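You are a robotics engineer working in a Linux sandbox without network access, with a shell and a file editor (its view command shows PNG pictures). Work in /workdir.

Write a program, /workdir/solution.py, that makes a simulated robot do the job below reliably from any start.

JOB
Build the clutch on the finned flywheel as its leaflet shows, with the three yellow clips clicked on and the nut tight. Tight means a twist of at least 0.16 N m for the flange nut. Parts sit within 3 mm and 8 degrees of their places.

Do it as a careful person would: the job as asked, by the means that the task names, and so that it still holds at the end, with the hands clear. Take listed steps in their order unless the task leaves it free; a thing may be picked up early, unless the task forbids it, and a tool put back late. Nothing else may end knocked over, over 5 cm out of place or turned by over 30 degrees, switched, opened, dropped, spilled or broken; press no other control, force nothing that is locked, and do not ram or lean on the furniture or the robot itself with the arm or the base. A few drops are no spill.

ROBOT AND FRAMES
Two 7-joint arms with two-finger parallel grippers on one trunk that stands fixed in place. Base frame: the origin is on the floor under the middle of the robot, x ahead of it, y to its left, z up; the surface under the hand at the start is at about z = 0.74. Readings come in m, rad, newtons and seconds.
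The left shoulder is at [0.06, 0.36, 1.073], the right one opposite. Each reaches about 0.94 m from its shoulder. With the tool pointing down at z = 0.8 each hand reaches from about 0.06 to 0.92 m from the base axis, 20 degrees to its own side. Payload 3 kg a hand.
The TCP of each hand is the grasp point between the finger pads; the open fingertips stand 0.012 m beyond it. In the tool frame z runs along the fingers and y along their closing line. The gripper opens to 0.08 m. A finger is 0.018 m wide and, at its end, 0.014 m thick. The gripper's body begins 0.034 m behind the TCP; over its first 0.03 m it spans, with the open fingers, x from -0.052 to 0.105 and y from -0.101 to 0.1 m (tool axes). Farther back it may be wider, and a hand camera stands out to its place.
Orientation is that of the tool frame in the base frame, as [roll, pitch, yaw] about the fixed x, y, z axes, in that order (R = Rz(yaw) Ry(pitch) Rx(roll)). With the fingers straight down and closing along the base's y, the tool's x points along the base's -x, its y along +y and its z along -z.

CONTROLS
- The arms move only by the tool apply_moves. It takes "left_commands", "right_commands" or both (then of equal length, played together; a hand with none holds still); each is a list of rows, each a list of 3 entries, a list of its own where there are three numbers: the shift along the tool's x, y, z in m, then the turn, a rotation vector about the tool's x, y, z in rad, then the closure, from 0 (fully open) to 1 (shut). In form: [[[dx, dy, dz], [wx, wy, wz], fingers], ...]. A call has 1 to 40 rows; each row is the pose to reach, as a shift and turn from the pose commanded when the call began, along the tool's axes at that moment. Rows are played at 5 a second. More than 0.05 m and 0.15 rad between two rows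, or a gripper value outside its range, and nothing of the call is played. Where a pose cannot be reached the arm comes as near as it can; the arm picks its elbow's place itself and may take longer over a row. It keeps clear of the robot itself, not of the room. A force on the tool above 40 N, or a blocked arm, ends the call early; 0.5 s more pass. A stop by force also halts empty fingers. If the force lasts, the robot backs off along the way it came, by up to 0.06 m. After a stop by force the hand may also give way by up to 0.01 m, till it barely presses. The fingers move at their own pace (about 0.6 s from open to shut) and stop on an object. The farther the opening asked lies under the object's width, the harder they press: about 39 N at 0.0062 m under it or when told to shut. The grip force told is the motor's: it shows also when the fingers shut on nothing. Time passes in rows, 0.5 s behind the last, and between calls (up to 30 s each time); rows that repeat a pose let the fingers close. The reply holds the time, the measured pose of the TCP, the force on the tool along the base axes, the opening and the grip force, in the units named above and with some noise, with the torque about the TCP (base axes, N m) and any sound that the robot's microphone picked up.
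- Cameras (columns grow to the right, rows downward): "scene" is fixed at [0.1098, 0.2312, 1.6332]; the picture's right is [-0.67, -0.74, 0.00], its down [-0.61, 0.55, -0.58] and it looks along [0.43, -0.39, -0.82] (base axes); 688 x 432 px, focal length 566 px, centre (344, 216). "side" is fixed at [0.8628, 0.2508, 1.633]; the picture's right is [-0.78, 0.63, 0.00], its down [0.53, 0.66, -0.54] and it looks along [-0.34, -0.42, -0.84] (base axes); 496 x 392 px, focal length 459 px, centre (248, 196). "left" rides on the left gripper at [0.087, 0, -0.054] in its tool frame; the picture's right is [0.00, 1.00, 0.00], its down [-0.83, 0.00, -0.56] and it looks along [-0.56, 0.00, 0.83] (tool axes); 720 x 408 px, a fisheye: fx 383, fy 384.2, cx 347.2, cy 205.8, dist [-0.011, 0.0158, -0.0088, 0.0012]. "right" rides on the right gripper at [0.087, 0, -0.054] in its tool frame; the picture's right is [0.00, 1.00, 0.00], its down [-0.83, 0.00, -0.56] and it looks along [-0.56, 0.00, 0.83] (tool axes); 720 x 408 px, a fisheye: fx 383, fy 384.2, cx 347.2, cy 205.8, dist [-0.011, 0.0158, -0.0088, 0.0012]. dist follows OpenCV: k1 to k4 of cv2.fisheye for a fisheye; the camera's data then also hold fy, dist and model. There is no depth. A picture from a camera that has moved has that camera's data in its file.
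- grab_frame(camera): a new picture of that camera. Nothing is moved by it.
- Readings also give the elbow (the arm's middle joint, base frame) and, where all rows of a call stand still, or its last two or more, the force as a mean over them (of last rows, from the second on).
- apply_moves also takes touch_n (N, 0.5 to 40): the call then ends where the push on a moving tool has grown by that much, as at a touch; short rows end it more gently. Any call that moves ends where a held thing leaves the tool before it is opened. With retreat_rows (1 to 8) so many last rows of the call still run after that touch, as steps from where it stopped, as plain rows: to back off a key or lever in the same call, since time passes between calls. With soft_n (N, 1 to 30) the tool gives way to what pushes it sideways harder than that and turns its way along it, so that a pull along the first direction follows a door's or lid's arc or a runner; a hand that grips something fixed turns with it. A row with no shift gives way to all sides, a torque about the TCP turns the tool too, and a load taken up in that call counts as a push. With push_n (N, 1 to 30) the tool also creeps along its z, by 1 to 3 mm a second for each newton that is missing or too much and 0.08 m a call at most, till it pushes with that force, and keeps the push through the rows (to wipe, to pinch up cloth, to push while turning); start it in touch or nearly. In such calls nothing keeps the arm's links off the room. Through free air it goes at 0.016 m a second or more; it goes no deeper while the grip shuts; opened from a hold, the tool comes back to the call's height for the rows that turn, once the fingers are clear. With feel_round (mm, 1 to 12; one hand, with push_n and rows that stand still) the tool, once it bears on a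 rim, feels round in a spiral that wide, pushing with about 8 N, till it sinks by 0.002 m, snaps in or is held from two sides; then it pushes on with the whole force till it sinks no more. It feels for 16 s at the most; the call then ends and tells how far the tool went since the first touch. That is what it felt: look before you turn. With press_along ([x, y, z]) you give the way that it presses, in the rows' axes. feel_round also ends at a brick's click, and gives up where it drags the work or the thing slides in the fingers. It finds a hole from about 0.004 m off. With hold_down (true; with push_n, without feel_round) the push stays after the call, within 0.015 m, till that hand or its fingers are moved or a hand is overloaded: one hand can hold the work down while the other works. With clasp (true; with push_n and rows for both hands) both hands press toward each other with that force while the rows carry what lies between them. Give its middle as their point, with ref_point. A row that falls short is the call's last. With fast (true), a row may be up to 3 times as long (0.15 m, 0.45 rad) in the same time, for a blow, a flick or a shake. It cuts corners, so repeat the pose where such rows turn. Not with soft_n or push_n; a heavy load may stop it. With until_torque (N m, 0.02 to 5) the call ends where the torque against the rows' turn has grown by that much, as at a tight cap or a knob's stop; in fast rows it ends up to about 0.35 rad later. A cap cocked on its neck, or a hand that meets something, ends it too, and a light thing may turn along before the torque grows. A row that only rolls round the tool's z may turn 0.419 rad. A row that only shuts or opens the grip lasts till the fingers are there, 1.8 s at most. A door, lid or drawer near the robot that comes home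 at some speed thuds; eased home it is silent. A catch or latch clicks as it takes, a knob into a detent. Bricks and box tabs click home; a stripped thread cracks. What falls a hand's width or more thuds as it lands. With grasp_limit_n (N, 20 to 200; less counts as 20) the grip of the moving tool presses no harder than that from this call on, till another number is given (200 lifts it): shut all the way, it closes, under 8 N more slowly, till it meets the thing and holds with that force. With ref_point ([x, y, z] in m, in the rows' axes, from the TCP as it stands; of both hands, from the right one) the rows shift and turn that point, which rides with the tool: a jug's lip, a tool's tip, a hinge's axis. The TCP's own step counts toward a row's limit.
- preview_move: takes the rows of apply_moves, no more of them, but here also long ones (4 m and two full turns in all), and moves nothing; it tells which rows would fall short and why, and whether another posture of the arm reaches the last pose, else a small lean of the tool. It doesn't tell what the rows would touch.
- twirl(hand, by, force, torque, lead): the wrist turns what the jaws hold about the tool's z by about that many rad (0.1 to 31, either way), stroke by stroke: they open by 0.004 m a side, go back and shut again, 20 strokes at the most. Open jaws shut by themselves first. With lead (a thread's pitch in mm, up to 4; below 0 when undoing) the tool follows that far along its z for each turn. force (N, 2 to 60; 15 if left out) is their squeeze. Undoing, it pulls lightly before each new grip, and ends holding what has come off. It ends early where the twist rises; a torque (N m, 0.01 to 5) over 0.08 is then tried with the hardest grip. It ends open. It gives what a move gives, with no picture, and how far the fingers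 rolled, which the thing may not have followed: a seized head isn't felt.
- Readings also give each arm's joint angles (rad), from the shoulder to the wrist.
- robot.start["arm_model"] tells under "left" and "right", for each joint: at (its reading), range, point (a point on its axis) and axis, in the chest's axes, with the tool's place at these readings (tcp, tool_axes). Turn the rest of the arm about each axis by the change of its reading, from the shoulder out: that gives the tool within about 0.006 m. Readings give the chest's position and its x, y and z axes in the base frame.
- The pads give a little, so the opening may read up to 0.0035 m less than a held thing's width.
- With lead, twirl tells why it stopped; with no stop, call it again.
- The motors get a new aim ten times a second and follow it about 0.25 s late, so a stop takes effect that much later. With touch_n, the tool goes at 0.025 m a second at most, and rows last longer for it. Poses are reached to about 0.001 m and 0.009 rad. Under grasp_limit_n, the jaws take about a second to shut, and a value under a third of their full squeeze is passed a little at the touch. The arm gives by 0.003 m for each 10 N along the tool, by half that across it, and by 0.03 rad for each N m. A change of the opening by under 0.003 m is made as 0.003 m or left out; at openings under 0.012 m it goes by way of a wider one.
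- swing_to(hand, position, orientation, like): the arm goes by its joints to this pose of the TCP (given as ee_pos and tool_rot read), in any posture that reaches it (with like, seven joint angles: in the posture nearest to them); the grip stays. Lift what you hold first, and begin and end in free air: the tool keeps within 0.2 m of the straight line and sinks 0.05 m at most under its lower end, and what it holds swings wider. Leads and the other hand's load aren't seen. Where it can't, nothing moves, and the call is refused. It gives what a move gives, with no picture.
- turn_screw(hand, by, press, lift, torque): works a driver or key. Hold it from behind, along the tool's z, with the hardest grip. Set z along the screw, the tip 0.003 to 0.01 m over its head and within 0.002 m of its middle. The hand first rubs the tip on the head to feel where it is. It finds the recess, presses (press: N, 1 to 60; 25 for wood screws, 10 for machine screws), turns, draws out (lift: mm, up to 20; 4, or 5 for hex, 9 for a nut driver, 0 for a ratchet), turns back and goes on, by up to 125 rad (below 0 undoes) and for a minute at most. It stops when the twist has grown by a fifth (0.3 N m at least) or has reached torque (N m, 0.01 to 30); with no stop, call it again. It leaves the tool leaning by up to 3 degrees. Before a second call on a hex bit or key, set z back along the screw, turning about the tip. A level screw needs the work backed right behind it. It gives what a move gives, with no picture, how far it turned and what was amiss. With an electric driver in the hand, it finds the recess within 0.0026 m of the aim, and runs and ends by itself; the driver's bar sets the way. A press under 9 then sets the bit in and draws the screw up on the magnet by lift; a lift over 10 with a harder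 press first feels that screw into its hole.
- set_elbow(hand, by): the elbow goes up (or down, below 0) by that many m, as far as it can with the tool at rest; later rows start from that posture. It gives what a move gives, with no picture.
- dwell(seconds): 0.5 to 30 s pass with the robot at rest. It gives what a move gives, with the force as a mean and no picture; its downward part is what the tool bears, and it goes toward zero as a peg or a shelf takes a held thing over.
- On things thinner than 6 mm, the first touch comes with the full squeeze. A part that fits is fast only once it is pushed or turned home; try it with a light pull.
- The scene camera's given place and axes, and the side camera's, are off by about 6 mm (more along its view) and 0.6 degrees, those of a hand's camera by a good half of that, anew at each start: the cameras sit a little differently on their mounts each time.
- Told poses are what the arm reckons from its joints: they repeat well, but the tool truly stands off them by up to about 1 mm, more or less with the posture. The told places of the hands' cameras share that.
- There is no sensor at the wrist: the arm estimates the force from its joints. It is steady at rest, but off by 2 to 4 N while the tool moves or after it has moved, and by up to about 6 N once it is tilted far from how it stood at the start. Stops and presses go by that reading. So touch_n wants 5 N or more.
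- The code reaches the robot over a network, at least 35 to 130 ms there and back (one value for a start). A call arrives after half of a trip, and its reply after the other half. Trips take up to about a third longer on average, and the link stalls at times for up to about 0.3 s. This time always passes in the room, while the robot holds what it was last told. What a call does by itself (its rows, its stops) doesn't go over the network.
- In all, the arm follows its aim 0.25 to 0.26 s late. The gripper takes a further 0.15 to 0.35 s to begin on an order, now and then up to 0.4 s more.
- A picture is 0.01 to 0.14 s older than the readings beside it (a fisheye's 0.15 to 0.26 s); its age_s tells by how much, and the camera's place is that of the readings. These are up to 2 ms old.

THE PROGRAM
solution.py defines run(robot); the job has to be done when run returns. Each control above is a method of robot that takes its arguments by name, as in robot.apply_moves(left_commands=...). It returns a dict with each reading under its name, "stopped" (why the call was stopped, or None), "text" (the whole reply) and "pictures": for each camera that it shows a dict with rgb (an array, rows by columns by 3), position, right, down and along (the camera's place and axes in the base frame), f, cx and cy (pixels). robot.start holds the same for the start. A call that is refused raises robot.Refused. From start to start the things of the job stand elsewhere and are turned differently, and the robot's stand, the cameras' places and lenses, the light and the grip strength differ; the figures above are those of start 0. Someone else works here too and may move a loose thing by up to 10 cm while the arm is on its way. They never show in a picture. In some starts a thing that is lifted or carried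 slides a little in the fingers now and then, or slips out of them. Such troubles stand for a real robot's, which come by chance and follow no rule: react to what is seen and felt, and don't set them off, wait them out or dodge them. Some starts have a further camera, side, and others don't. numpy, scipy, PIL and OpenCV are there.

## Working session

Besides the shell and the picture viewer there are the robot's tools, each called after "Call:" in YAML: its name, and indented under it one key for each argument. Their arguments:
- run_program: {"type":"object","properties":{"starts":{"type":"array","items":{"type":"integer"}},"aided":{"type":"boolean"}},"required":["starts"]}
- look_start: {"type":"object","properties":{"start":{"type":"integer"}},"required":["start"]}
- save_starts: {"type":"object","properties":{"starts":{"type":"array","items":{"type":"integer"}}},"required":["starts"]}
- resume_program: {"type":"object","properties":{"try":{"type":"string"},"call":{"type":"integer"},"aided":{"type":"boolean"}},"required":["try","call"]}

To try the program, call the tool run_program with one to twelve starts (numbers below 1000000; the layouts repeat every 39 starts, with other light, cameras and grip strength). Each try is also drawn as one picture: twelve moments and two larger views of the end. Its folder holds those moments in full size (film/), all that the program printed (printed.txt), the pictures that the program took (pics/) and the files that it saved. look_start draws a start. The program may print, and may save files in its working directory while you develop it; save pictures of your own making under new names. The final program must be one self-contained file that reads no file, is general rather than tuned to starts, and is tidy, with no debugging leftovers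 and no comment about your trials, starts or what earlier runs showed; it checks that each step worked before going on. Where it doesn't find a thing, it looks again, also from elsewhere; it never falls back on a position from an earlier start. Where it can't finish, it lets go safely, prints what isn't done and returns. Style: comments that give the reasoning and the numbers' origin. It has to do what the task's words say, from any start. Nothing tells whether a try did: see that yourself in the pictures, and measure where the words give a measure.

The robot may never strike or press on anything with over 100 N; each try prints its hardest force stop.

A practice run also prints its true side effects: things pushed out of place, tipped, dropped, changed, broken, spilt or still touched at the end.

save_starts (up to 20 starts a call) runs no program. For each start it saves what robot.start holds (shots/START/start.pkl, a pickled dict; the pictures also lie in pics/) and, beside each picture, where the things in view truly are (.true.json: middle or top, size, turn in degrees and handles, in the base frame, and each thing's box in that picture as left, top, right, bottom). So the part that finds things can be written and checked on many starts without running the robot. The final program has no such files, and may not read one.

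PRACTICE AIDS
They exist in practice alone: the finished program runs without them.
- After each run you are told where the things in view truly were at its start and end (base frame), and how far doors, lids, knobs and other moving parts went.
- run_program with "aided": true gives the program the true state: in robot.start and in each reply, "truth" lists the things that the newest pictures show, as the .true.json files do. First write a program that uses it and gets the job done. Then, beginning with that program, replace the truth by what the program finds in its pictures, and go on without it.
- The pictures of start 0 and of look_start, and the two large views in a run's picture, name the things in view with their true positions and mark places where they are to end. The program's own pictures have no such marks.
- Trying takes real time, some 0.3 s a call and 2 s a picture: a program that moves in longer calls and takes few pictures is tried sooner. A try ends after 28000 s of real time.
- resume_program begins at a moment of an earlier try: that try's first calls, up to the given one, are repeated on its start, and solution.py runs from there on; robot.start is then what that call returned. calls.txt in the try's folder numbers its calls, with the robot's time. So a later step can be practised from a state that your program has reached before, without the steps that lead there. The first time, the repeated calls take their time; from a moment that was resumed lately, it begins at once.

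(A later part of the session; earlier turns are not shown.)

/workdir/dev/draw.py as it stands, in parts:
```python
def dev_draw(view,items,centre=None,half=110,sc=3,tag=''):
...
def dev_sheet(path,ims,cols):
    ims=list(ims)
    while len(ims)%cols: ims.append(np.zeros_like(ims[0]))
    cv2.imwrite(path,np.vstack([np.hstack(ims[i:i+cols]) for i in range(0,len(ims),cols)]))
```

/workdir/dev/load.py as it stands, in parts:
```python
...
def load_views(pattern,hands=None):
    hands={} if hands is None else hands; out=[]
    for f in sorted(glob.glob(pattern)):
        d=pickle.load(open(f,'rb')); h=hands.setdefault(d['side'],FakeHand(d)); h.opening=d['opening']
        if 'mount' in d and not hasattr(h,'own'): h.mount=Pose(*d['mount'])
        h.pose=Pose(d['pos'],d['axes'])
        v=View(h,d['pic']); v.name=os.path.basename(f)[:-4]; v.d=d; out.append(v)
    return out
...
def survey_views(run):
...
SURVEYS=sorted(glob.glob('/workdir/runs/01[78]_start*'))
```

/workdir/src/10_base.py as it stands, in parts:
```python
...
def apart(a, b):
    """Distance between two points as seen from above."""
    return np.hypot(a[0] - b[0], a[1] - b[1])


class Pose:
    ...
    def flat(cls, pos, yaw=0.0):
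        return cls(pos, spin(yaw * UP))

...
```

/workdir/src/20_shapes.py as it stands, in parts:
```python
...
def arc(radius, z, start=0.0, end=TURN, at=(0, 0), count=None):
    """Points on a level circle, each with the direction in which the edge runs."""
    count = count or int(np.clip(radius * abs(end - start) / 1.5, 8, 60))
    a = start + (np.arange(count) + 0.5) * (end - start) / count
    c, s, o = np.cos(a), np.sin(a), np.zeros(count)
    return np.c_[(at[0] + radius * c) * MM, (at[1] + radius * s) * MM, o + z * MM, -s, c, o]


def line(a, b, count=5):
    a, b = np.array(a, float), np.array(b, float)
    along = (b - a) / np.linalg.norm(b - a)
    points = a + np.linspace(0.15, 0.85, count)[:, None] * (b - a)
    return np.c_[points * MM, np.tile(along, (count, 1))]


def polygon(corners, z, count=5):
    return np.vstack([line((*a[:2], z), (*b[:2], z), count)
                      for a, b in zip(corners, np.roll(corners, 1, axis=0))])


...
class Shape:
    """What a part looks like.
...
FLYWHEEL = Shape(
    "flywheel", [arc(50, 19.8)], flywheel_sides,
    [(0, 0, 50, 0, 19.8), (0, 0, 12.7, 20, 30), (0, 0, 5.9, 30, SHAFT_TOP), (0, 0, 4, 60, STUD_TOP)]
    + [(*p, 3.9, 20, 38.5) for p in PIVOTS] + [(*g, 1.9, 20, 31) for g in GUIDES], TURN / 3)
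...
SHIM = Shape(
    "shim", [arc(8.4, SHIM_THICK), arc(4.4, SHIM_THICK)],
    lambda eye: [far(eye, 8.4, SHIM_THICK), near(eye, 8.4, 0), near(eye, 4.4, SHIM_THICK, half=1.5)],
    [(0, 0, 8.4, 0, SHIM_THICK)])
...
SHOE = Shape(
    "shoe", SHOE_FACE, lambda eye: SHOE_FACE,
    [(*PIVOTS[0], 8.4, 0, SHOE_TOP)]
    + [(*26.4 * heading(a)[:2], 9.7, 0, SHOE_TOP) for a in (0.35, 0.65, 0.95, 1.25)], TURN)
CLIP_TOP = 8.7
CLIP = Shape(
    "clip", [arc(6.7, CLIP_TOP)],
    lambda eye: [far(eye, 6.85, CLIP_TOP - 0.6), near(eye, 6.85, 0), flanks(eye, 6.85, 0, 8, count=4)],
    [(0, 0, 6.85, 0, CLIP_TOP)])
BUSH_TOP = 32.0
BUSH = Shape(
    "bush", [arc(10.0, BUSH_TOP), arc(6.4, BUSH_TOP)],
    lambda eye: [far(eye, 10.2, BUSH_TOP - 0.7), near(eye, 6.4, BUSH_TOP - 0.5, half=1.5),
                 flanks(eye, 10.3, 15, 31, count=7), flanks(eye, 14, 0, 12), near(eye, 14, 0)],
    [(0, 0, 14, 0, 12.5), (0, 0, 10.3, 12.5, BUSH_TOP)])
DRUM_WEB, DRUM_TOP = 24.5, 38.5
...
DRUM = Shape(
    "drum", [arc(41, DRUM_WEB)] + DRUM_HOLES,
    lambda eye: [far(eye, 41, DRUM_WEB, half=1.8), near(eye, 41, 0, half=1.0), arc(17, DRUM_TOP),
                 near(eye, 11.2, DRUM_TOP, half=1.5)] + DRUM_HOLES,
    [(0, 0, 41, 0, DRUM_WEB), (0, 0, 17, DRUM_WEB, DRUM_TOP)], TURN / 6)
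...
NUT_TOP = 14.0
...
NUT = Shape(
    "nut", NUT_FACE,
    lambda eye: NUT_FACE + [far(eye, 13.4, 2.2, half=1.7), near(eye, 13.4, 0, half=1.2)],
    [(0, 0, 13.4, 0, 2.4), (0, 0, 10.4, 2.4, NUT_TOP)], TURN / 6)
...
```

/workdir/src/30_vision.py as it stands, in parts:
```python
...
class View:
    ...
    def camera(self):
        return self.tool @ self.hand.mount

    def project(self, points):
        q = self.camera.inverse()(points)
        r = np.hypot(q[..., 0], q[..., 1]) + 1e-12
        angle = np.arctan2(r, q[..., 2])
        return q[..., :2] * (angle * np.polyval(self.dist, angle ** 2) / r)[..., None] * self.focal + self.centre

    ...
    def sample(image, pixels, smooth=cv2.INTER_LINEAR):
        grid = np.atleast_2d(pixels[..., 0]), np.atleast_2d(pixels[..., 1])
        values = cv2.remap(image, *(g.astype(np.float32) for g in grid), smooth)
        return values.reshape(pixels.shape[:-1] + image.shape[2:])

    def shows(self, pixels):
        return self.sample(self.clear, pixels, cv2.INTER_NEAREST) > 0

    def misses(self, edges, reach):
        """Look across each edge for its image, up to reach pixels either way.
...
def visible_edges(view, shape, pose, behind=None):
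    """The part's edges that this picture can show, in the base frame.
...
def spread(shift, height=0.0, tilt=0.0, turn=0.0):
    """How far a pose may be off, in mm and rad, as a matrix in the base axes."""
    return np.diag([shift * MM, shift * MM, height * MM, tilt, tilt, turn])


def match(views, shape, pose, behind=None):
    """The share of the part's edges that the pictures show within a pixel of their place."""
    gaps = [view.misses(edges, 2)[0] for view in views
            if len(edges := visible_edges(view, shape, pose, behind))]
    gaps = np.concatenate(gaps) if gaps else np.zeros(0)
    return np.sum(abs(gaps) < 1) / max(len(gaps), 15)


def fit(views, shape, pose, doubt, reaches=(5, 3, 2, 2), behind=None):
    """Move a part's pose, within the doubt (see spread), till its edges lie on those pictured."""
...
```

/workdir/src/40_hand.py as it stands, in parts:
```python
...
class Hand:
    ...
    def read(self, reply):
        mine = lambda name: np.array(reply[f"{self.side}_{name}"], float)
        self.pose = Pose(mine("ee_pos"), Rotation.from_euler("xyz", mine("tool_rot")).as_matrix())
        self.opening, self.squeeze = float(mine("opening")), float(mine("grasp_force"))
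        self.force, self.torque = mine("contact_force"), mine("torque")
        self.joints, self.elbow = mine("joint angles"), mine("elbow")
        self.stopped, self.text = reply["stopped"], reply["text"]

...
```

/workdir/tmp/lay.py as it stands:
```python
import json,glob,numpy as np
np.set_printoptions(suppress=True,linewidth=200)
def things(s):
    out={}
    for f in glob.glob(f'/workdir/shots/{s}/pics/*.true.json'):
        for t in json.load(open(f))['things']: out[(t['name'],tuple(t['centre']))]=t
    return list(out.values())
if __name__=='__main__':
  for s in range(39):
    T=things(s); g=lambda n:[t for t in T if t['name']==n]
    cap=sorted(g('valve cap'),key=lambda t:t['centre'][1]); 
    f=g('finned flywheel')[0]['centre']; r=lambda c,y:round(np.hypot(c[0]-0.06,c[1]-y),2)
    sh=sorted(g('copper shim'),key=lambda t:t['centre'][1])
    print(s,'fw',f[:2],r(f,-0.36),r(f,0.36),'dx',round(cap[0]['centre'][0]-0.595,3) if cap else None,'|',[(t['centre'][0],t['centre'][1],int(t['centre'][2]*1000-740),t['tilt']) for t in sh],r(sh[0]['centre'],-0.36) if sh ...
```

```bash
cd /workdir; python3 tmp/lay.py; cat dev/exp9.py dev/draw.py; python3 -c "
import json;d=json.load(open('runs/017_start40/info.json'))
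for t in d['things']: print(t)"
```

```text
0 fw [0.431, -0.136] 0.43 0.62 dx 0.0 | [(0.594, 0.01, 7, 0), (0.591, 0.052, 11, 35), (0.595, 0.086, 16, 0)] 0.65 0.6
1 fw [0.654, -0.106] 0.65 0.75 dx 0.0 | [(0.595, -0.006, 16, 0), (0.595, 0.055, 7, 0), (0.595, 0.086, 16, 0)] 0.64 0.6
2 fw [0.468, -0.159] 0.45 0.66 dx 0.0 | [(0.595, -0.006, 16, 0), (0.595, 0.04, 16, 0), (0.595, 0.086, 16, 0)] 0.64 0.6
3 fw [0.636, -0.13] 0.62 0.76 dx 0.0 | [(0.595, -0.006, 16, 0), (0.595, 0.04, 16, 0), (0.595, 0.086, 16, 0)] 0.64 0.6
4 fw [0.629, -0.13] 0.61 0.75 dx 0.0 | [(0.595, -0.006, 16, 0), (0.595, 0.04, 16, 0), (0.595, 0.086, 16, 0)] 0.64 0.6
5 fw [0.611, -0.135] 0.6 0.74 dx 0.0 | [(0.595, -0.006, 16, 0), (0.597, 0.04, 16, 0), (0.595, 0.086, 16, 0)] 0.64 0.6
6 fw [0.628, -0.127] 0.61 0.75 dx 0.0 | [(0.595, -0.006, 16, 0), (0.6, 0.04, 16, 0), (0.595, 0.086, 16, 0)] 0.64 0.6
7 fw [0.633, -0.13] 0.62 0.75 dx 0.0 | [(0.601, 0.009, 7, 0), (0.595, 0.04, 16, 0), (0.595, 0.086, 16, 0)] 0.65 0.6
8 fw [0.575, -0.166] 0.55 0.74 dx 0.0 | [(0.598, -0.056, 16, 0), (0.591, 0.004, 7, 0), (0.595, 0.036, 16, 0)] 0.62 0.63
9 fw [0.784, -0.006] 0.81 0.81 dx 0.05 | [(0.645, -0.006, 16, 0), (0.645, 0.04, 16, 0), (0.645, 0.086, 16, 0)] 0.68 0.65
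10 fw [0.643, -0.252] 0.59 0.85 dx 0.0 | [(0.59, -0.105, 16, 0), (0.6, -0.041, 7, 0), (0.595, -0.014, 16, 0)] 0.59 0.65
11 fw [0.719, -0.23] 0.67 0.88 dx 0.05 | [(0.645, -0.056, 16, 0), (0.645, -0.01, 16, 0), (0.644, 0.021, 7, 0)] 0.66 0.68
12 fw [0.679, -0.15] 0.65 0.8 dx 0.05 | [(0.645, -0.006, 16, 0), (0.645, 0.04, 16, 0), (0.645, 0.086, 16, 0)] 0.68 0.65
13 fw [0.487, -0.302] 0.43 0.79 dx 0.05 | [(0.65, 0.006, 11, 35), (0.645, 0.04, 16, 0), (0.645, 0.086, 16, 0)] 0.69 0.65
14 fw [0.548, -0.263] 0.5 0.79 dx 0.05 | [(0.645, -0.106, 16, 0), (0.645, -0.06, 16, 0), (0.645, -0.014, 16, 0)] 0.64 0.69
15 fw [0.459, -0.076] 0.49 0.59 dx 0.0 | [(0.595, -0.006, 16, 0), (0.595, 0.04, 16, 0), (0.595, 0.086, 16, 0)] 0.64 0.6
16 fw [0.624, -0.105] 0.62 0.73 dx 0.1 | [(0.696, 0.009, 7, 0), (0.697, 0.054, 7, 0), (0.695, 0.086, 16, 0)] 0.74 0.69
17 fw [0.58, -0.146] 0.56 0.73 dx 0.05 | [(0.645, -0.006, 16, 0), (0.645, 0.04, 16, 0), (0.645, 0.086, 16, 0)] 0.68 0.65
18 fw [0.564, -0.082] 0.58 0.67 dx 0.1 | [(0.695, -0.006, 16, 0), (0.691, 0.029, 11, 35), (0.695, 0.086, 16, 0)] 0.73 0.69
19 fw [0.751, 0.176] 0.87 0.72 dx 0.0 | [(0.599, 0.008, 7, 0), (0.595, 0.04, 16, 0), (0.595, 0.086, 16, 0)] 0.65 0.6
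20 fw [0.734, 0.008] 0.77 0.76 dx 0.0 | [(0.595, -0.006, 16, 0), (0.595, 0.04, 16, 0), (0.595, 0.086, 16, 0)] 0.64 0.6
21 fw [0.729, -0.16] 0.7 0.85 dx 0.05 | [(0.645, -0.006, 16, 0), (0.645, 0.04, 16, 0), (0.645, 0.086, 16, 0)] 0.68 0.65
22 fw [0.748, -0.07] 0.75 0.81 dx 0.0 | [(0.596, -0.006, 16, 0), (0.595, 0.039, 16, 0), (0.595, 0.086, 16, 0)] 0.64 0.6
23 fw [0.551, -0.202] 0.52 0.75 dx 0.05 | [(0.645, -0.056, 16, 0), (0.645, -0.01, 16, 0), (0.645, 0.036, 16, 0)] 0.66 0.67
24 fw [0.705, -0.188] 0.67 0.85 dx 0.1 | [(0.695, -0.006, 16, 0), (0.695, 0.04, 16, 0), (0.695, 0.086, 16, 0)] 0.73 0.69
25 fw [0.574, -0.29] 0.52 0.83 dx 0.05 | [(0.645, -0.056, 16, 0), (0.645, -0.01, 16, 0), (0.645, 0.036, 16, 0)] 0.66 0.67
26 fw [0.739, -0.159] 0.71 0.85 dx 0.0 | [(0.595, -0.006, 16, 0), (0.595, 0.04, 16, 0), (0.595, 0.086, 16, 0)] 0.64 0.6
27 fw [0.667, -0.178] 0.63 0.81 dx 0.1 | [(0.695, -0.056, 16, 0), (0.695, -0.01, 16, 0), (0.695, 0.036, 16, 0)] 0.7 0.71
28 fw [0.638, -0.116] 0.63 0.75 dx 0.05 | [(0.645, -0.006, 16, 0), (0.645, 0.04, 16, 0), (0.645, 0.086, 16, 0)] 0.68 0.65
29 fw [0.651, -0.15] 0.63 0.78 dx 0.0 | [(0.595, -0.006, 16, 0), (0.592, 0.052, 11, 34), (0.589, 0.087, 16, 0)] 0.64 0.6
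30 fw [0.681, -0.137] 0.66 0.8 dx 0.0 | [(0.595, -0.006, 16, 0), (0.595, 0.04, 16, 0), (0.595, 0.086, 16, 0)] 0.64 0.6
31 fw [0.535, -0.126] 0.53 0.68 dx 0.0 | [(0.595, -0.006, 16, 0), (0.595, 0.04, 16, 0), (0.595, 0.086, 16, 0)] 0.64 0.6
32 fw [0.66, -0.128] 0.64 0.77 dx 0.0 | [(0.595, -0.006, 16, 0), (0.595, 0.04, 16, 0), (0.595, 0.086, 16, 0)] 0.64 0.6
33 fw [0.446, -0.098] 0.47 0.6 dx 0.0 | [(0.595, -0.006, 16, 0), (0.595, 0.04, 16, 0), (0.595, 0.086, 16, 0)] 0.64 0.6
34 fw [0.491, -0.025] 0.55 0.58 dx 0.0 | [(0.595, -0.006, 16, 0), (0.595, 0.04, 16, 0), (0.595, 0.086, 16, 0)] 0.64 0.6
35 fw [0.64, -0.267] 0.59 0.85 dx None | [(0.745, -0.056, 16, 0), (0.745, -0.01, 16, 0), (0.745, 0.036, 16, 0)] 0.75 0.76
36 fw [0.634, -0.139] 0.62 0.76 dx 0.1 | [(0.695, -0.006, 16, 0), (0.695, 0.04, 16, 0), (0.693, 0.063, 7, 0)] 0.73 0.7
37 fw [0.425, -0.024] 0.5 0.53 dx 0.0 | [(0.595, -0.006, 16, 0), (0.595, 0.04, 16, 0), (0.595, 0.086, 16, 0)] 0.64 0.6
38 fw [0.456, -0.062] 0.5 0.58 dx 0.0 | [(0.59, 0.008, 7, 0), (0.595, 0.04, 16, 0), (0.595, 0.086, 16, 0)] 0.65 0.6
import json
def run(robot):
    np.set_printoptions(suppress=True,linewidth=200)
    L,R=Hand(robot,'left'),Hand(robot,'right'); info={'views':[]}; things={}
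    def shot(h):
        rep=robot.grab_frame(camera=h.side); pic=rep['pictures'][h.side]
        for t in rep['truth']: things[(t['name'],tuple(np.round(t['centre'],2)))]=t
        m=h.pose.inverse()@camera_pose(pic)
        info['views'].append(dict(side=h.side,opening=h.opening,told=(m.pos.tolist(),m.axes.tolist()),elbow=h.elbow.tolist(),joints=h.joints.tolist(),stopped=h.stopped))
    xs=(0.37,0.51,0.64,0.77)
    R.move(np.array([0.37,-0.35,0.99]),0.0,0.0)
    for x in xs[::-1]: L.move(np.array([x,0.17,0.99]),0.0,0.0); shot(L)
    L.move(np.array([0.33,0.40,1.08]))
    for y,order in ((-0.35,xs),(-0.09,xs[::-1])):
        for x in order: R.move(np.array([x,y,0.99])); shot(R)
    info['things']=list(things.values()); json.dump(info,open('info.json','w'))
def dev_draw(view,items,centre=None,half=110,sc=3,tag=''):
    rgb=np.clip(np.exp(view.image)-12,0,255)
    im=(255*(rgb[:,:,::-1]/255.)**0.7).astype(np.uint8)
    if centre is None: x0=y0=0; W,H=im.shape[1]*sc,im.shape[0]*sc
    else:
        u=view.project(np.array([centre]))[0]; x0,y0=int(u[0]-half),int(u[1]-half); W=H=2*half*sc
    im=cv2.warpAffine(im,np.array([[sc,0,-x0*sc],[0,sc,-y0*sc]],float),(int(W),int(H)),flags=cv2.INTER_CUBIC)
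    for it in items:
        e=it if isinstance(it,np.ndarray) else visible_edges(view,*it)
        if not len(e): continue
        g=view.misses(e,2)[0]
        for q,gg in zip(view.project(e[:,:3]),g):
            cv2.circle(im,(int(round((q[0]-x0)*sc*16)),int(round((q[1]-y0)*sc*16))),16,(0,255,0) if abs(gg)<1 else (0,0,255),-1,cv2.LINE_AA,4)
    cv2.putText(im,tag,(3,14),0,0.5,(0,255,255),1)
    return im
def dev_sheet(path,ims,cols):
    ims=list(ims)
    while len(ims)%cols: ims.append(np.zeros_like(ims[0]))
    cv2.imwrite(path,np.vstack([np.hstack(ims[i:i+cols]) for i in range(0,len(ims),cols)]))
{'name': 'finned flywheel', 'centre': [0.654, -0.105, 0.776], 'size': [0.102, 0.102, 0.073], 'yaw': -93.0, 'tilt': 0, 'foot_top_z': [0.74, 0.813]}
{'name': 'copper shim', 'centre': [0.595, 0.086, 0.756], 'size': [0.017, 0.017, 0.002], 'yaw': -90.0, 'tilt': 0, 'foot_top_z': [0.755, 0.757]}
{'name': 'clutch shoe', 'centre': [0.747, 0.217, 0.746], 'size': [0.035, 0.045, 0.012], 'yaw': 99.0, 'tilt': 0, 'foot_top_z': [0.74, 0.752]}
{'name': 'copper shim', 'centre': [0.595, 0.055, 0.747], 'size': [0.017, 0.017, 0.002], 'yaw': -96.0, 'tilt': 0, 'foot_top_z': [0.746, 0.748]}
{'name': 'clutch shoe', 'centre': [0.511, 0.212, 0.746], 'size': [0.035, 0.045, 0.012], 'yaw': -80.0, 'tilt': 0, 'foot_top_z': [0.74, 0.752]}
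{'name': 'copper shim', 'centre': [0.595, -0.006, 0.756], 'size': [0.017, 0.017, 0.002], 'yaw': -90.0, 'tilt': 0, 'foot_top_z': [0.755, 0.757]}
{'name': 'clutch shoe', 'centre': [0.659, 0.135, 0.746], 'size': [0.035, 0.045, 0.012], 'yaw': 180.0, 'tilt': 0, 'foot_top_z': [0.74, 0.752]}
{'name': 'bronze bush', 'centre': [0.722, 0.05, 0.756], 'size': [0.028, 0.028, 0.032], 'yaw': 17.0, 'tilt': 0, 'foot_top_z': [0.74, 0.772]}
{'name': 'clutch drum', 'centre': [0.472, -0.265, 0.76], 'size': [0.083, 0.083, 0.039], 'yaw': -170.0, 'tilt': 0, 'foot_top_z': [0.74, 0.779]}
{'name': 'pivot clip', 'centre': [0.767, -0.072, 0.744], 'size': [0.014, 0.014, 0.009], 'yaw': -21.0, 'tilt': 0, 'foot_top_z': [0.74, 0.749]}
{'name': 'pivot clip', 'centre': [0.598, -0.218, 0.744], 'size': [0.014, 0.014, 0.009], 'yaw': -59.0, 'tilt': 0, 'foot_top_z': [0.74, 0.749]}
{'name': 'pivot clip', 'centre': [0.527, -0.176, 0.744], 'size': [0.014, 0.014, 0.009], 'yaw': -166.0, 'tilt': 0, 'foot_top_z': [0.74, 0.749]}
{'name': 'flange nut', 'centre': [0.774, -0.212, 0.747], 'size': [0.027, 0.027, 0.014], 'yaw': 44.0, 'tilt': 0, 'foot_top_z': [0.74, 0.754]}
{'name': 'air chamber', 'centre': [0.76, 0.32, 0.777], 'size': [0.044, 0.044, 0.074], 'yaw': -90.0, 'tilt': 0, 'foot_top_z': [0.74, 0.814]}
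{'name': 'inlet strainer', 'centre': [0.68, 0.32, 0.766], 'size': [0.03, 0.03, 0.052], 'yaw': -90.0, 'tilt': 0, 'foot_top_z': [0.74, 0.792]}
{'name': 'valve cap', 'centre': [0.595, 0.281, 0.751], 'size': [0.037, 0.037, 0.022], 'yaw': -90.0, 'tilt': 0, 'foot_top_z': [0.74, 0.762]}
{'name': 'valve cap', 'centre': [0.595, 0.353, 0.751], 'size': [0.037, 0.037, 0.022], 'yaw': -90.0, 'tilt': 0, 'foot_top_z': [0.74, 0.762]}
{'name': 'valve cap', 'centre': [0.595, 0.425, 0.751], 'size': [0.037, 0.037, 0.022], 'yaw': -90.0, 'tilt': 0, 'foot_top_z': [0.74, 0.762]}
{'name': 'clutch leaflet', 'centre': [0.924, -0.12, 0.873], 'size': [0.42, 0.193, 0.265], 'yaw': -90.0, 'tilt': 0, 'foot_top_z': [0.74, 1.005]}
```

View /workdir/start0/pics/000_scene.png

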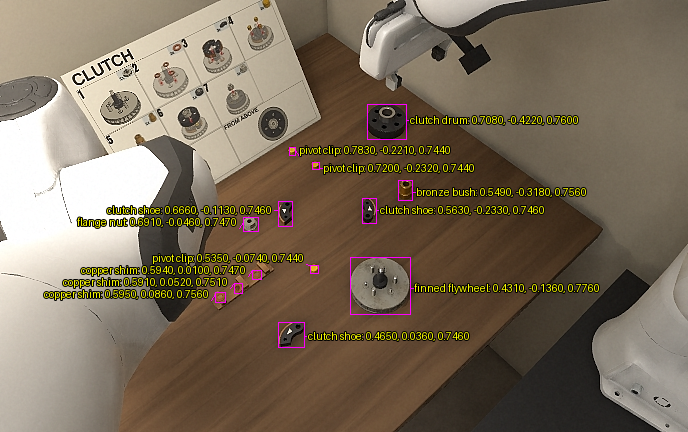

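```bash
cd /workdir; cat dev/exp5.py dev/exp7.py dev/exp8.py | head -230
```

```text
class Shim:
    def __init__(s,r,start): s.r=r; s.start=start
    def __getattr__(s,k): return getattr(s.r,k)
def resume(robot):
    np.set_printoptions(suppress=True,linewidth=200)
    R=Shim(robot,pickle.load(open('/workdir/shots/0/start.pkl','rb')))
    L=Hand(R,'left'); A=Hand(R,'right'); rep=robot.dwell(seconds=0.5)
    for h in (L,A): h.read(rep); h.take_attitude(); h.closure=float(np.clip(1-h.opening/WIDE,0,1))
    told=Pose([0.08669987060296724, -0.00030343208774613606, -0.053800189278448096],np.array([[0.00043537593421573564, -0.8280908347683723, -0.5605937743325521], [0.9999997532860339, 0.0006695577216602955, -0.00021241546250606869], [0.0005512491879834019, -0.560593543545658, 0.8280909219761167]]))
    mount=Pose([0.08924676175052813, 0.003331787269193021, -0.053822301411500816],np.array([[-0.0033869668137444632, -0.8285226049318272, -0.5599453737399588], [0.9999842156078148, -0.005316411762258917, 0.0018177736925061214], [-0.004482966766065308, -0.5599303786034059, 0.8285275337163038]]))
    pic=robot.grab_frame(camera='right')['pictures']['right']; new=A.pose.inverse()@camera_pose(pic); print('told now',new.pos,{k:v for k,v in pic.items() if k!='rgb'})
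    A.told_mount=new; A.mount=new@told.inverse()@mount
    return L,A
def run(robot):
  try:
    L,A=resume(robot)
    fw=Pose.flat((0.4298,-0.1363,0.7403),np.radians(-11.2))
    seated=[(SHIM,seat_at(k,DISC_TOP)) for k in range(3)]+[(SHOE,Pose.flat((0,0,(DISC_TOP+SHIM_THICK)*MM),THIRDS[k])) for k in range(3)]
    for k,c in enumerate(((0.72,-0.232),(0.783,-0.221),(0.535,-0.074))):
        c=np.array([*c,T]); A.set_jaws(0.024); lift(A)
        p=measure(A,CLIP,c,0,spread(3,1))
        held=grip(A,CLIP,p,p.pos+[0,0,TIP+0.0025],0)
        seat=seat_at(k,33.8); a=fw.yaw+THIRDS[k]
        fw,g=bring(A,CLIP,held,fw,seated,seat,a+np.pi if k!=1 else a+np.pi-0.3,PIVOT_TOP)
        print('g',mm(g))
        A.move(g-[0,0,0.001],pace=0.001,touch_n=5); say(A,'on pin'); v=snap(A,'clipon'); in_hand(A,CLIP,held,v)
        if k==0:
            for f in (8,12,16,22):
                A.play([(np.zeros(3),np.zeros(3))]*6,push_n=f); say(A,'push %d'%f); v=snap(A,'clippush'); in_hand(A,CLIP,held,v)
        elif k==1:
            for i in range(3):
                A.move(A.pos-[0,0,0.01],pace=0.001,touch_n=12); say(A,'touch push'); v=snap(A,'clippush'); in_hand(A,CLIP,held,v)
                if A.force[2]>25: break
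        else:
            A.play([(np.zeros(3),np.zeros(3))]*12,push_n=28); say(A,'push 28'); v=snap(A,'clippush'); in_hand(A,CLIP,held,v)
        A.set_jaws(0.024); say(A,'released')
        fw=verify(A,CLIP,fw,seated,seat)
    c=np.array([0.549,-0.318,T]); A.set_jaws(0.04)
    p=measure(A,BUSH,c,0,spread(3,1))
    held=grip(A,BUSH,p,p.pos+[0,0,TIP+0.018],0)
    seat=Pose((0,0,COLLAR_TOP*MM))
    fw,g=bring(A,BUSH,held,fw,seated,seat,0,STUD_TOP); print('g',mm(g))
    A.move(g-[0,0,0.001],pace=0.003,touch_n=6); say(A,'on shaft'); v=snap(A,'bushon'); in_hand(A,BUSH,held,v)
    A.play([(np.zeros(3),np.zeros(3))]*8,push_n=12); say(A,'push 12')
    A.set_jaws(0.03); say(A,'released')
    fw=verify(A,BUSH,fw,seated,seat)
    c=np.array([0.708,-0.422,T]); A.set_jaws(0.05)
    p=measure(A,DRUM,c,0,spread(3,1,0,0.1))
    held=grip(A,DRUM,p,p.pos+[0,0,TIP+0.027],0)
    seat=Pose((0,0,22.0*MM))
    fw,g=bring(A,DRUM,held,fw,seated,seat,0,STUD_TOP); print('g',mm(g))
    A.move(g-[0,0,0.004],pace=0.003,touch_n=6); say(A,'on bush'); v=snap(A,'drumon'); in_hand(A,DRUM,held,v)
    A.play([(np.zeros(3),np.zeros(3))]*8,push_n=12); say(A,'push 12')
    A.set_jaws(0.05); say(A,'released')
    lift(A); snap(A,'drumafter')
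  except SystemExit: pass
def lift(A): must(A.move(np.array([A.pos[0],A.pos[1],0.87]),pace=0.02,rest=0),A)
def over(A,p,yaw): must(A.move(np.array([p[0],p[1],0.87]),A.wound(yaw,p),0.0,rest=0),A)
def shoes_now(A,fw,seated):
    lift(A); A.move(np.array([fw.pos[0],fw.pos[1],0.85])+0.02*heading(A.yaw)); v=snap(A,'shoes')
    w=assembly(seated); fw=fit([v],w,fw,spread(2,0.5,0,0.03)); print('fw',mm(fw.pos),np.degrees(fw.yaw))
    for sh,seat in seated[3:6]:
        p=fit([v],SHOE,fw@seat,spread(1,0.3,0,0.05),behind=(w,fw)); q=fw.inverse()@p
        ends=q(np.array([36.15*heading(a) for a in (0.3,0.9,1.45)])*MM)
        print('   ',mm(q.pos),np.degrees(wrap(q.yaw-seat.yaw)).round(1),mm(np.hypot(ends[:,0],ends[:,1])),match([v],SHOE,p,(w,fw)).round(2))
    return fw
def run(robot):
  try:
    L,A=resume(robot); Z=np.zeros(3)
    fw=Pose.flat((0.4294,-0.1367,0.7405),np.radians(-9.2))
    seated=[(SHIM,seat_at(k,DISC_TOP)) for k in range(3)]+[(SHOE,Pose.flat((0,0,(DISC_TOP+SHIM_THICK)*MM),THIRDS[k])) for k in range(3)]+[(CLIP,seat_at(k,33.8)) for k in range(3)]
    A.set_jaws(WIDE); over(A,fw.pos,0.0); fw=shoes_now(A,fw,seated)
    for k in range(3):
        yaw=wrap(fw.yaw+np.radians(80)+np.pi/2,np.pi/3)+k*np.pi/3-0.3
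        yaw=wrap(fw.yaw+np.radians(80)+np.pi/2,np.pi/3)+k*np.pi/3
        A.move(fw.pos+[0,0,0.055],yaw,rest=0); A.move(fw.pos+[0,0,TIP+0.029],pace=0.004,touch_n=6); say(A,'down')
        A.set_jaws(0.066,grasp_limit_n=20); say(A,'squeeze'); snap(A,'squeeze'); A.set_jaws(WIDE,grasp_limit_n=200)
        A.move(fw.pos+[0,0,0.055],rest=0)
    fw=shoes_now(A,fw,seated)
    c=np.array([0.549,-0.318,T]); A.set_jaws(0.04); lift(A)
    p=measure(A,BUSH,c,0,spread(3,1))
    held=grip(A,BUSH,p,p.pos+[0,0,TIP+0.018],0)
    seat=Pose((0,0,COLLAR_TOP*MM))
    fw,g=bring(A,BUSH,held,fw,seated,seat,0,STUD_TOP); print('g',mm(g))
    A.move(g-[0,0,0.002],pace=0.003,touch_n=6); say(A,'on shaft')
    A.set_jaws(0.03); say(A,'released')
    fw=verify(A,BUSH,fw,seated,seat)
    c=np.array([0.708,-0.422,T]); A.set_jaws(0.05); lift(A)
    p=measure(A,DRUM,c,0,spread(3,1,0,0.1))
    held=grip(A,DRUM,p,p.pos+[0,0,TIP+0.027],0)
    seat=Pose((0,0,22.0*MM))
    fw,g=bring(A,DRUM,held,fw,seated,seat,0,STUD_TOP); print('g',mm(g))
    A.move(g-[0,0,0.002],pace=0.003,touch_n=6); say(A,'on bush'); v=snap(A,'drumon'); in_hand(A,DRUM,held,v)
    A.play([(Z,Z)]*8,push_n=12); say(A,'push 12')
    if A.pos[2]>0.805: A.play([(Z,Z)]*12,push_n=28); say(A,'push 28')
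    A.set_jaws(0.05); say(A,'released')
    seat=Pose.flat((0,0,22.0*MM),(A.pose@held).yaw-fw.yaw)
    fw=verify(A,DRUM,fw,seated,seat)
    c=np.array([0.691,-0.046,T]); A.set_jaws(0.034); lift(A)
    p=measure(A,NUT,c,0,spread(3,1,0,0.1))
    held=grip(A,NUT,p,p.pos+[0,0,TIP+0.004],wrap(p.yaw+np.pi/2,TURN/6))
    seat=Pose((0,0,62.0*MM))
    fw,g=bring(A,NUT,held,fw,seated,seat,0,STUD_TOP); print('g',mm(g))
    A.move(g,pace=0.001,touch_n=5); say(A,'on stud'); v=snap(A,'nuton'); in_hand(A,NUT,held,v)
    for i in range(3):
        A.read(robot.twirl(hand='right',by=25,lead=1.25,torque=0.05)); say(A,'twirl'); print(A.text[:1500]); snap(A,'twirl'); print([(t['name'],t['centre'],t['yaw'],t['tilt']) for t in robot.grab_frame(camera='right')['truth'] if 'nut' in t['name'] or 'fly' in t['name']])
  except SystemExit: pass
def truth(robot):
    t={t['name'][-5:]:t for t in robot.grab_frame(camera='right')['truth']}
    return t['wheel']['yaw'],t['e nut']['yaw'],(t['e nut']['yaw']-t['wheel']['yaw'])%360,t['e nut']['centre'],t[' drum']['yaw']
def run(robot):
  try:
    L,A=resume(robot); Z=np.zeros(3); A.closure=1.0; say(A,'start'); print(A.yaw,A.joints,truth(robot))
    for F in (6,12,18,24,30):
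        A.set_jaws(0.028); A.play([(Z,[0,0,-np.pi/3*i/4]) for i in range(1,5)]); A.set_jaws(0.0); say(A,'grip')
        for j in range(4):
            A.play([(Z,Z)]*6+[(Z,[0,0,np.pi/12*i/8]) for i in range(1,9)],push_n=F,until_torque=1.0); say(A,'F %d'%F)
            if j in (0,3): print(truth(robot))
        A.read(robot.dwell(seconds=0.5)); say(A,'dwell')
    A.set_jaws(0.028); say(A,'open'); print(truth(robot))
    for j in range(4):
        A.play([(Z,[0,0,0.1*i/3]) for i in range(1,4)]); say(A,'free')
  except SystemExit: pass
```

```bash
cd /workdir; cat dev/exp4.py; ls runs/007_start0 runs/008_start0 | head -120 | tr '\n' ' '
```

```text
def run(robot):
  try:
    L,A=begin(robot)
    L.move(np.array([0.42,0.42,1.08]))
    fw=Pose.flat((0.431,-0.136,T),np.radians(-10))
    A.move(np.array([0.45,-0.14,0.9]))
    vs=[]
    for yaw,z in ((-0.9,0.84),(0,0.9),(0.5,0.84),(1.6,0.84),(2.6,0.86)):
        A.move(np.array([0.431,-0.136,z])+0.015*heading(yaw),yaw); vs.append(snap(A,'cal')); print('tool vs reading',mm(vs[-1].tool.pos-A.pos))
    find_pads(A,vs[0]); fw=calibrate(A,vs,FLYWHEEL,fw); print(A.mount.pos.tolist(),A.mount.axes.tolist(),A.told_mount.pos.tolist(),A.told_mount.axes.tolist(),fw.pos)
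    seated=[]
    for k,(c,yaw,mode,off) in enumerate((((0.595,0.086,0.755),0,'rib',0),((0.594,0.010,0.746),-np.pi/2+2*np.pi*0,'flat',-0.001),((0.591,0.052,0.750),-np.pi/2,'tilt',-0.004))):
        c=np.array(c); A.set_jaws(0.024)
        p=measure(A,SHIM,c,yaw,spread(3,3,0.3))
        g=p.pos+off*heading(yaw)+[0,0,TIP-(0.002 if mode!='flat' else 0)]
        held=grip(A,SHIM,p,g,yaw,mode=='flat')
        if mode=='tilt':
            lift(A); spot=np.array([0.53,0.0,0.0])+[0,-0.02,T+TIP+0.006]; over(A,spot,yaw); A.move(spot,pace=0.01,touch_n=6); say(A,'set down'); snap(A,'tiltdown'); A.set_jaws(0.024); say(A,'open'); lift(A)
            p=measure(A,SHIM,spot*[1,1,0]+[0,0,T],yaw,spread(3,3,0.3)); held=grip(A,SHIM,p,p.pos+[0,0,TIP],yaw,True)
        seat=seat_at(k,DISC_TOP); a=fw.yaw+THIRDS[k]
        fw,g=bring(A,SHIM,held,fw,seated,seat,a+np.pi if k!=1 else a+np.pi-0.3,PIVOT_TOP)
        A.move(np.array([g[0],g[1],T+0.033+TIP]),pace=0.002,touch_n=5); say(A,'on pin'); snap(A,'shimon')
        A.set_jaws(0.024); say(A,'released')
        fw=verify(A,SHIM,fw,seated,seat)
    for k,c in enumerate(((0.563,-0.233),(0.666,-0.113),(0.465,0.036))):
        c=np.array([*c,T]); A.set_jaws(WIDE)
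        p=measure(A,SHOE,c,0,spread(3,1,0,0.1))
        ends=np.array([[*PIVOTS[0],0],[2.9,36.0,0]])*MM; d=ends[1]-ends[0]; d/=np.linalg.norm(d); n=np.array([d[1],-d[0],0])
        mid=(ends[0]-0.0084*d+ends[1])/2+0.003*n; rel=bearing(n)
        seat=Pose.flat((0,0,(DISC_TOP+SHIM_THICK)*MM),THIRDS[k])
        best=max((0,np.pi),key=lambda f:-max(abs(A.wound(q.yaw+rel+f,q.pos)-1.2) for q in(p,fw@seat)))
        yaw=p.yaw+rel+best; A.set_jaws(0.058); over(A,p(mid),yaw)
        A.move(p(mid)+[0,0,0.045]); v=snap(A,'shoeaim'); p2=fit([v],SHOE,p,spread(2,0.3,0,0.05)); print(' refit',mm(p2(mid)-p(mid)),round(match([v],SHOE,p2),2)); p=p2
        held=grip(A,SHOE,p,p(mid)+[0,0,TIP+0.0055],p.yaw+rel+best)
        fw,g=bring(A,SHOE,held,fw,seated,seat,(fw@seat).yaw+rel+best,PIVOT_TOP)
        A.move(np.array([g[0],g[1],T+0.0295+TIP]),pace=0.002,touch_n=6); say(A,'on pin'); snap(A,'shoeon')
        A.set_jaws(A.opening+0.006); say(A,'released')
        fw=verify(A,SHOE,fw,seated,seat)
  except SystemExit: pass
runs/007_start0: calls.txt film film.png pics printed.txt solution.py v000_cal.pkl v001_cal.pkl v002_cal.pkl v003_cal.pkl v004_cal.pkl v005_shimhi.pkl v006_shimlo.pkl v007_shimgrip.pkl v008_shimheld.pkl v009_shimover.pkl v010_shimentry.pkl v011_shimon.pkl v012_shimafter.pkl v013_shimhi.pkl v014_shimlo.pkl v015_shimgrip.pkl v016_shimheld.pkl v017_shimover.pkl v018_shimentry.pkl v019_shimon.pkl v020_shimafter.pkl v021_shimhi.pkl v022_shimlo.pkl v023_shimgrip.pkl v024_shimheld.pkl v025_tiltdown.pkl v026_shimhi.pkl v027_shimlo.pkl v028_shimgrip.pkl v029_shimheld.pkl v030_shimover.pkl v031_shimentry.pkl v032_shimon.pkl v033_shimafter.pkl v034_shoehi.pkl v035_shoelo.pkl v036_shoeaim.pkl v037_shoegrip.pkl v038_shoeheld.pkl v039_shoeover.pkl v040_shoeentry.pkl v041_shoeon.pkl v042_shoeafter.pkl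 v043_shoehi.pkl v044_shoelo.pkl v045_shoeaim.pkl v046_shoegrip.pkl v047_shoeheld.pkl v048_shoeover.pkl v049_shoeentry.pkl v050_shoeon.pkl v051_shoeafter.pkl v052_shoehi.pkl v053_shoelo.pkl v054_shoeaim.pkl v055_shoegrip.pkl v056_shoeheld.pkl v057_shoeover.pkl v058_shoeentry.pkl v059_shoeon.pkl v060_shoeafter.pkl  runs/008_start0: calls.txt film film.png pics printed.txt solution.py v000_cliphi.pkl v001_cliplo.pkl v002_clipgrip.pkl v003_clipheld.pkl v004_clipover.pkl v005_clipentry.pkl v006_clipon.pkl v007_clippush.pkl v008_clippush.pkl v009_clippush.pkl v010_clippush.pkl v011_clipafter.pkl v012_cliphi.pkl v013_cliplo.pkl v014_clipgrip.pkl v015_clipheld.pkl v016_clipover.pkl v017_clipentry.pkl v018_clipon.pkl v019_clippush.pkl v020_clippush.pkl v021_clippush.pkl v022_clipafter.pkl v023_cliphi.pkl v024_cliplo.pkl v025_clipgrip.pkl v026_clipheld.pkl v027_clipover.pkl v028_clipentry.pkl v029_clipon.pkl v030_clippush.pkl v031_clipafter.pkl v032_bushhi.pkl v033_bushlo.pkl v034_bushgrip.pkl v035_bushheld.pkl v036_bushover.pkl v037_bushentry.pkl v038_bushon.pkl v039_bushafter.pkl v040_drumhi.pkl v041_drumlo.pkl v042_drumgrip.pkl v043_drumheld.pkl 
```

```bash
cd /workdir; cat > tmp/g1.py <<'E'
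exec(open('/workdir/dev/load.py').read())
vs=load_views('runs/007_start0/v00[56]_*.pkl')+load_views('runs/007_start0/v01[34]_*.pkl')
ims=[cv2.resize(v.d['pic']['rgb'][:,:,::-1],None,fx=1,fy=1) for v in vs]
dev_sheet('tmp/m.png',ims,2)
E
python3 tmp/g1.py
```

```text
(no output)
```

View /workdir/tmp/m.png

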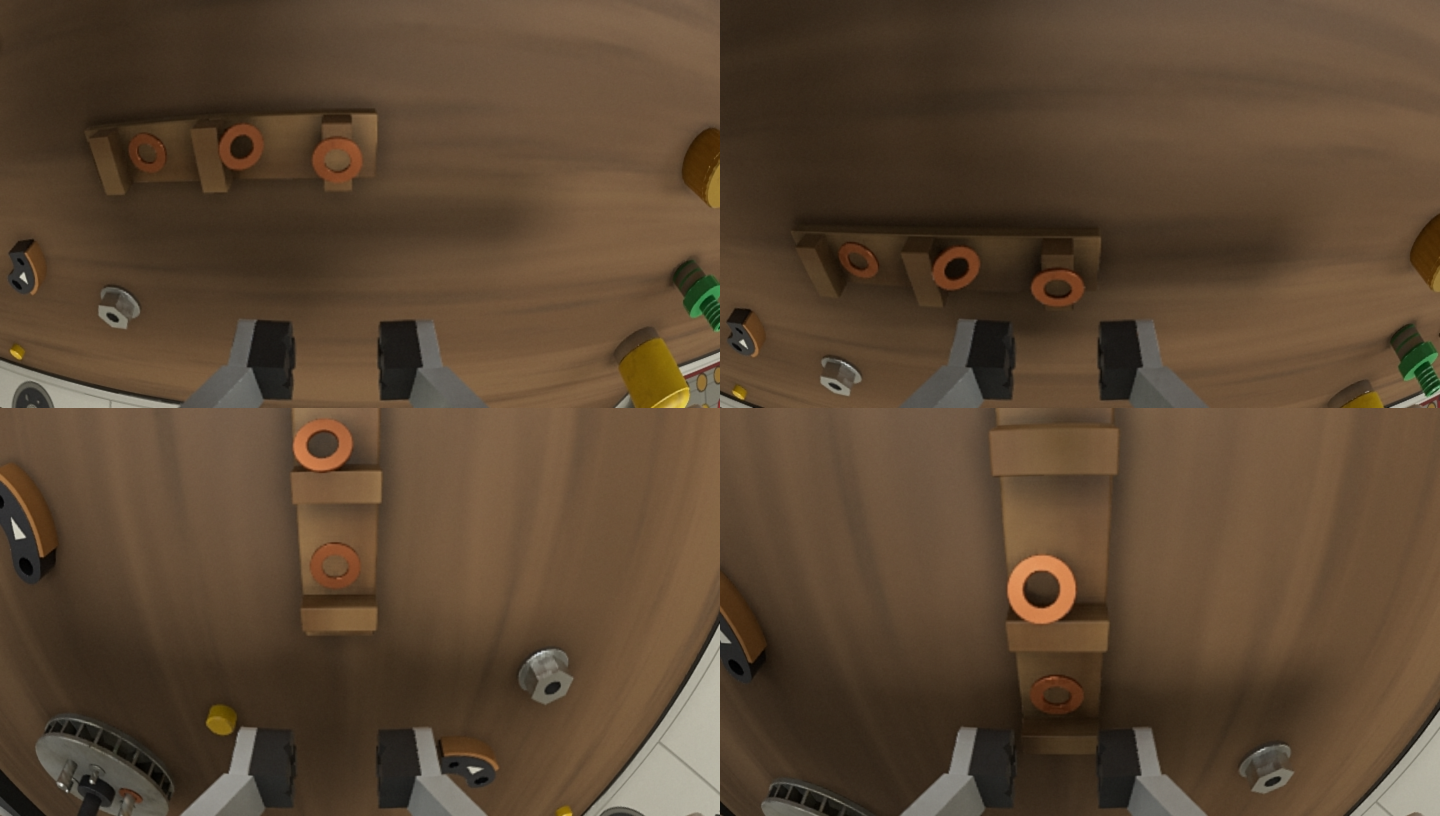

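```bash
cd /workdir; cat > tmp/g2.py <<'E'
exec(open('/workdir/dev/load.py').read())
def chroma(v):
    im=np.log(np.exp(v.image)-9); return im[...,0]-im[...,1]+1j*(im[...,1]-im[...,2])
S={'pivot clip':(CLIP,3.0,CLIP_TOP),'copper shim':(SHIM,6.4,1.5),'bronze bush':(BUSH,8.2,BUSH_TOP),'flange nut':(NUT,7,NUT_TOP),'clutch drum':(DRUM,37,DRUM_WEB),'finned flywheel':(FLYWHEEL,42,20),'clutch shoe':(SHOE,3,12)}
res={k:[] for k in S}
for run in SURVEYS:
    vs,th=survey_views(run)
    for side in ('left','right'):
        mine=[v for v in vs if v.hand.side==side]
        c=np.concatenate([chroma(v)[v.clear>0][::7] for v in mine]); mine[0].hand.wood=np.median(c.real)+1j*np.median(c.imag)
    print(run[-7:],np.round(vs[0].hand.wood,2),np.round(vs[-1].hand.wood,2),len(th))
    for t in th:
        if t['name'] not in S: continue
        sh,r,z=S[t['name']]; c=np.array([*t['centre'][:2],t['foot_top_z'][0]])
        for v in vs:
            if apart(v.camera.pos+[0.1,0,0],c)>0.17: continue
            px=v.project(arc(r,z)[:,:3]+c)
            if not v.shows(px).all(): continue
            im=np.log(np.exp(v.sample(v.image,px))-9); z_=np.median(im[:,0]-im[:,1])+1j*np.median(im[:,1]-im[:,2])
            px2=v.project(arc(sh.radius*1000+15,0)[:,:3]+c); b=np.median(im.mean(1))-np.median(np.log(np.exp(v.sample(v.image,px2))-9).mean(1))
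            res[t['name']].append((abs(z_/v.hand.wood),np.angle(z_/v.hand.wood),b,(z_-v.hand.wood).real,(z_-v.hand.wood).imag))
for k,r in res.items():
    r=np.array(r); print(k,len(r)); print(np.percentile(r,[0,5,50,95,100],axis=0).T.round(2))
E
time python3 tmp/g2.py
```

```text
start40 (0.23+0.3j) (0.28+0.31j) 19
start46 (0.28+0.34j) (0.28+0.31j) 19
start48 (0.29+0.34j) (0.32+0.31j) 19
start52 (0.28+0.36j) (0.25+0.33j) 19
start55 (0.26+0.28j) (0.24+0.26j) 18
start57 (0.28+0.29j) (0.24+0.24j) 18
start58 (0.34+0.34j) (0.37+0.35j) 19
start60 (0.2+0.21j) (0.24+0.19j) 19
start63 (0.28+0.3j) (0.31+0.32j) 18
start66 (0.34+0.34j) (0.29+0.32j) 19
start68 (0.26+0.31j) (0.28+0.3j) 19
start74 (0.31+0.23j) (0.18+0.22j) 18
pivot clip 71
[[ 1.05  1.7   3.54  4.88  5.22]
 [ 0.51  0.53  0.6   0.75  0.76]
 [  nan   nan   nan   nan   nan]
 [-0.3  -0.26 -0.03 -0.    0.01]
 [ 0.13  0.41  1.11  1.46  1.63]]
copper shim 78
[[ 0.41  0.81  1.69  1.97  2.11]
 [-0.14 -0.11 -0.04  0.24  0.63]
 [  nan   nan   nan   nan   nan]
 [-0.25 -0.11  0.22  0.28  0.29]
 [-0.16 -0.    0.19  0.23  0.24]]
bronze bush 22
[[ 1.25  1.69  1.95  2.27  2.54]
 [ 0.31  0.33  0.4   0.62  0.7 ]
 [-0.02  0.01  0.18  0.5   0.68]
 [-0.18 -0.13 -0.    0.04  0.04]
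 [ 0.18  0.34  0.45  0.52  0.56]]
flange nut 22
[[ 0.    0.01  0.32  0.46  0.48]
 [-0.17  0.01  0.19  0.6   0.74]
 [  nan   nan   nan   nan   nan]
 [-0.28 -0.28 -0.2  -0.18 -0.18]
 [-0.33 -0.31 -0.18 -0.14 -0.14]]
clutch drum 17
[[ 0.04  0.1   0.24  0.35  0.41]
 [-2.06 -1.79 -0.21  0.65  2.29]
 [  nan   nan   nan   nan   nan]
 [-0.23 -0.23 -0.21 -0.18 -0.18]
 [-0.28 -0.28 -0.25 -0.22 -0.22]]
finned flywheel 22
[[ 0.15  0.15  0.38  0.41  0.42]
 [-0.01  0.06  0.25  1.47  2.22]
 [  nan   nan   nan   nan   nan]
 [-0.26 -0.23 -0.21 -0.2  -0.2 ]
 [-0.22 -0.21 -0.18 -0.16 -0.15]]
clutch shoe 73
[[ 0.02  0.06  0.19  0.33  0.37]
 [-2.96 -1.37  0.05  2.89  3.08]
 [  nan   nan   nan   nan   nan]
 [-0.27 -0.26 -0.23 -0.21 -0.19]
 [-0.3  -0.29 -0.25 -0.2  -0.19]]/workdir/tmp/g2.py:20: RuntimeWarning: invalid value encountered in log
  px2=v.project(arc(sh.radius*1000+15,0)[:,:3]+c); b=np.median(im.mean(1))-np.median(np.log(np.exp(v.sample(v.image,px2))-9).mean(1))

real	0m8.998s
user	0m7.975s
sys	0m0.992s
```

```bash
cd /workdir; cat > tmp/g3.py <<'E'
exec(open('/workdir/dev/load.py').read())
vs=load_views('runs/007_start0/v00[56]_*.pkl')+load_views('runs/007_start0/v01[34]_*.pkl')+load_views('runs/007_start0/v02[12]_*.pkl')
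def mk(L,W,H,rw,rl,rh):
    RIBS=(-46,0,46)
    face=[polygon([(x-rw,-rl),(x+rw,-rl),(x+rw,rl),(x-rw,rl)],rh,6) for x in RIBS]
    base=[line((-L,s*W,H),(L,s*W,H),24) for s in (1,-1)]+[line((s*L,-W,H),(s*L,W,H),6) for s in (1,-1)]
    return Shape('rack',face,lambda eye: face+base,[(x,y,5,H,rh) for x in RIBS for y in (-8,0,8)]+[(x,0,13,0,H) for x in range(-43,44,14)],np.pi)
p=Pose.flat((0.595,0.040,0.74),np.pi/2)
best=[56,13,6,5,13,15]
def ev(b):
    R=mk(*b); q=fit(vs,R,p,spread(3,0.3,0,0.05)); g=np.concatenate([v.misses(visible_edges(v,R,q),3)[0] for v in vs]); return np.nansum(np.exp(-g**2/0.7))/len(g),q
for it in range(2):
  for i in range(6):
    c=[(ev(best[:i]+[best[i]+d]+best[i+1:])[0],d) for d in (-1,-0.5,-0.25,0,0.25,0.5,1)]; best[i]+=max(c)[1]
  print(best,ev(best)[0],ev(best)[1].pos)
R=mk(*best); q=ev(best)[1]; print(match(vs,R,q))
dev_sheet('tmp/m.png',[dev_draw(v,[(R,q)],q.pos,180,2) for v in vs[:4]],2)
E
time python3 tmp/g3.py
```

```text
[57, 12.75, 5.75, 5, 13, 15] 0.5814485203726164 [0.595  0.0402 0.7388]
[57.25, 12.75, 5.75, 5, 13, 15] 0.5852997298374735 [0.595  0.0402 0.7388]
0.745814307458143
real	0m3.508s
user	0m3.124s
sys	0m0.108s
```

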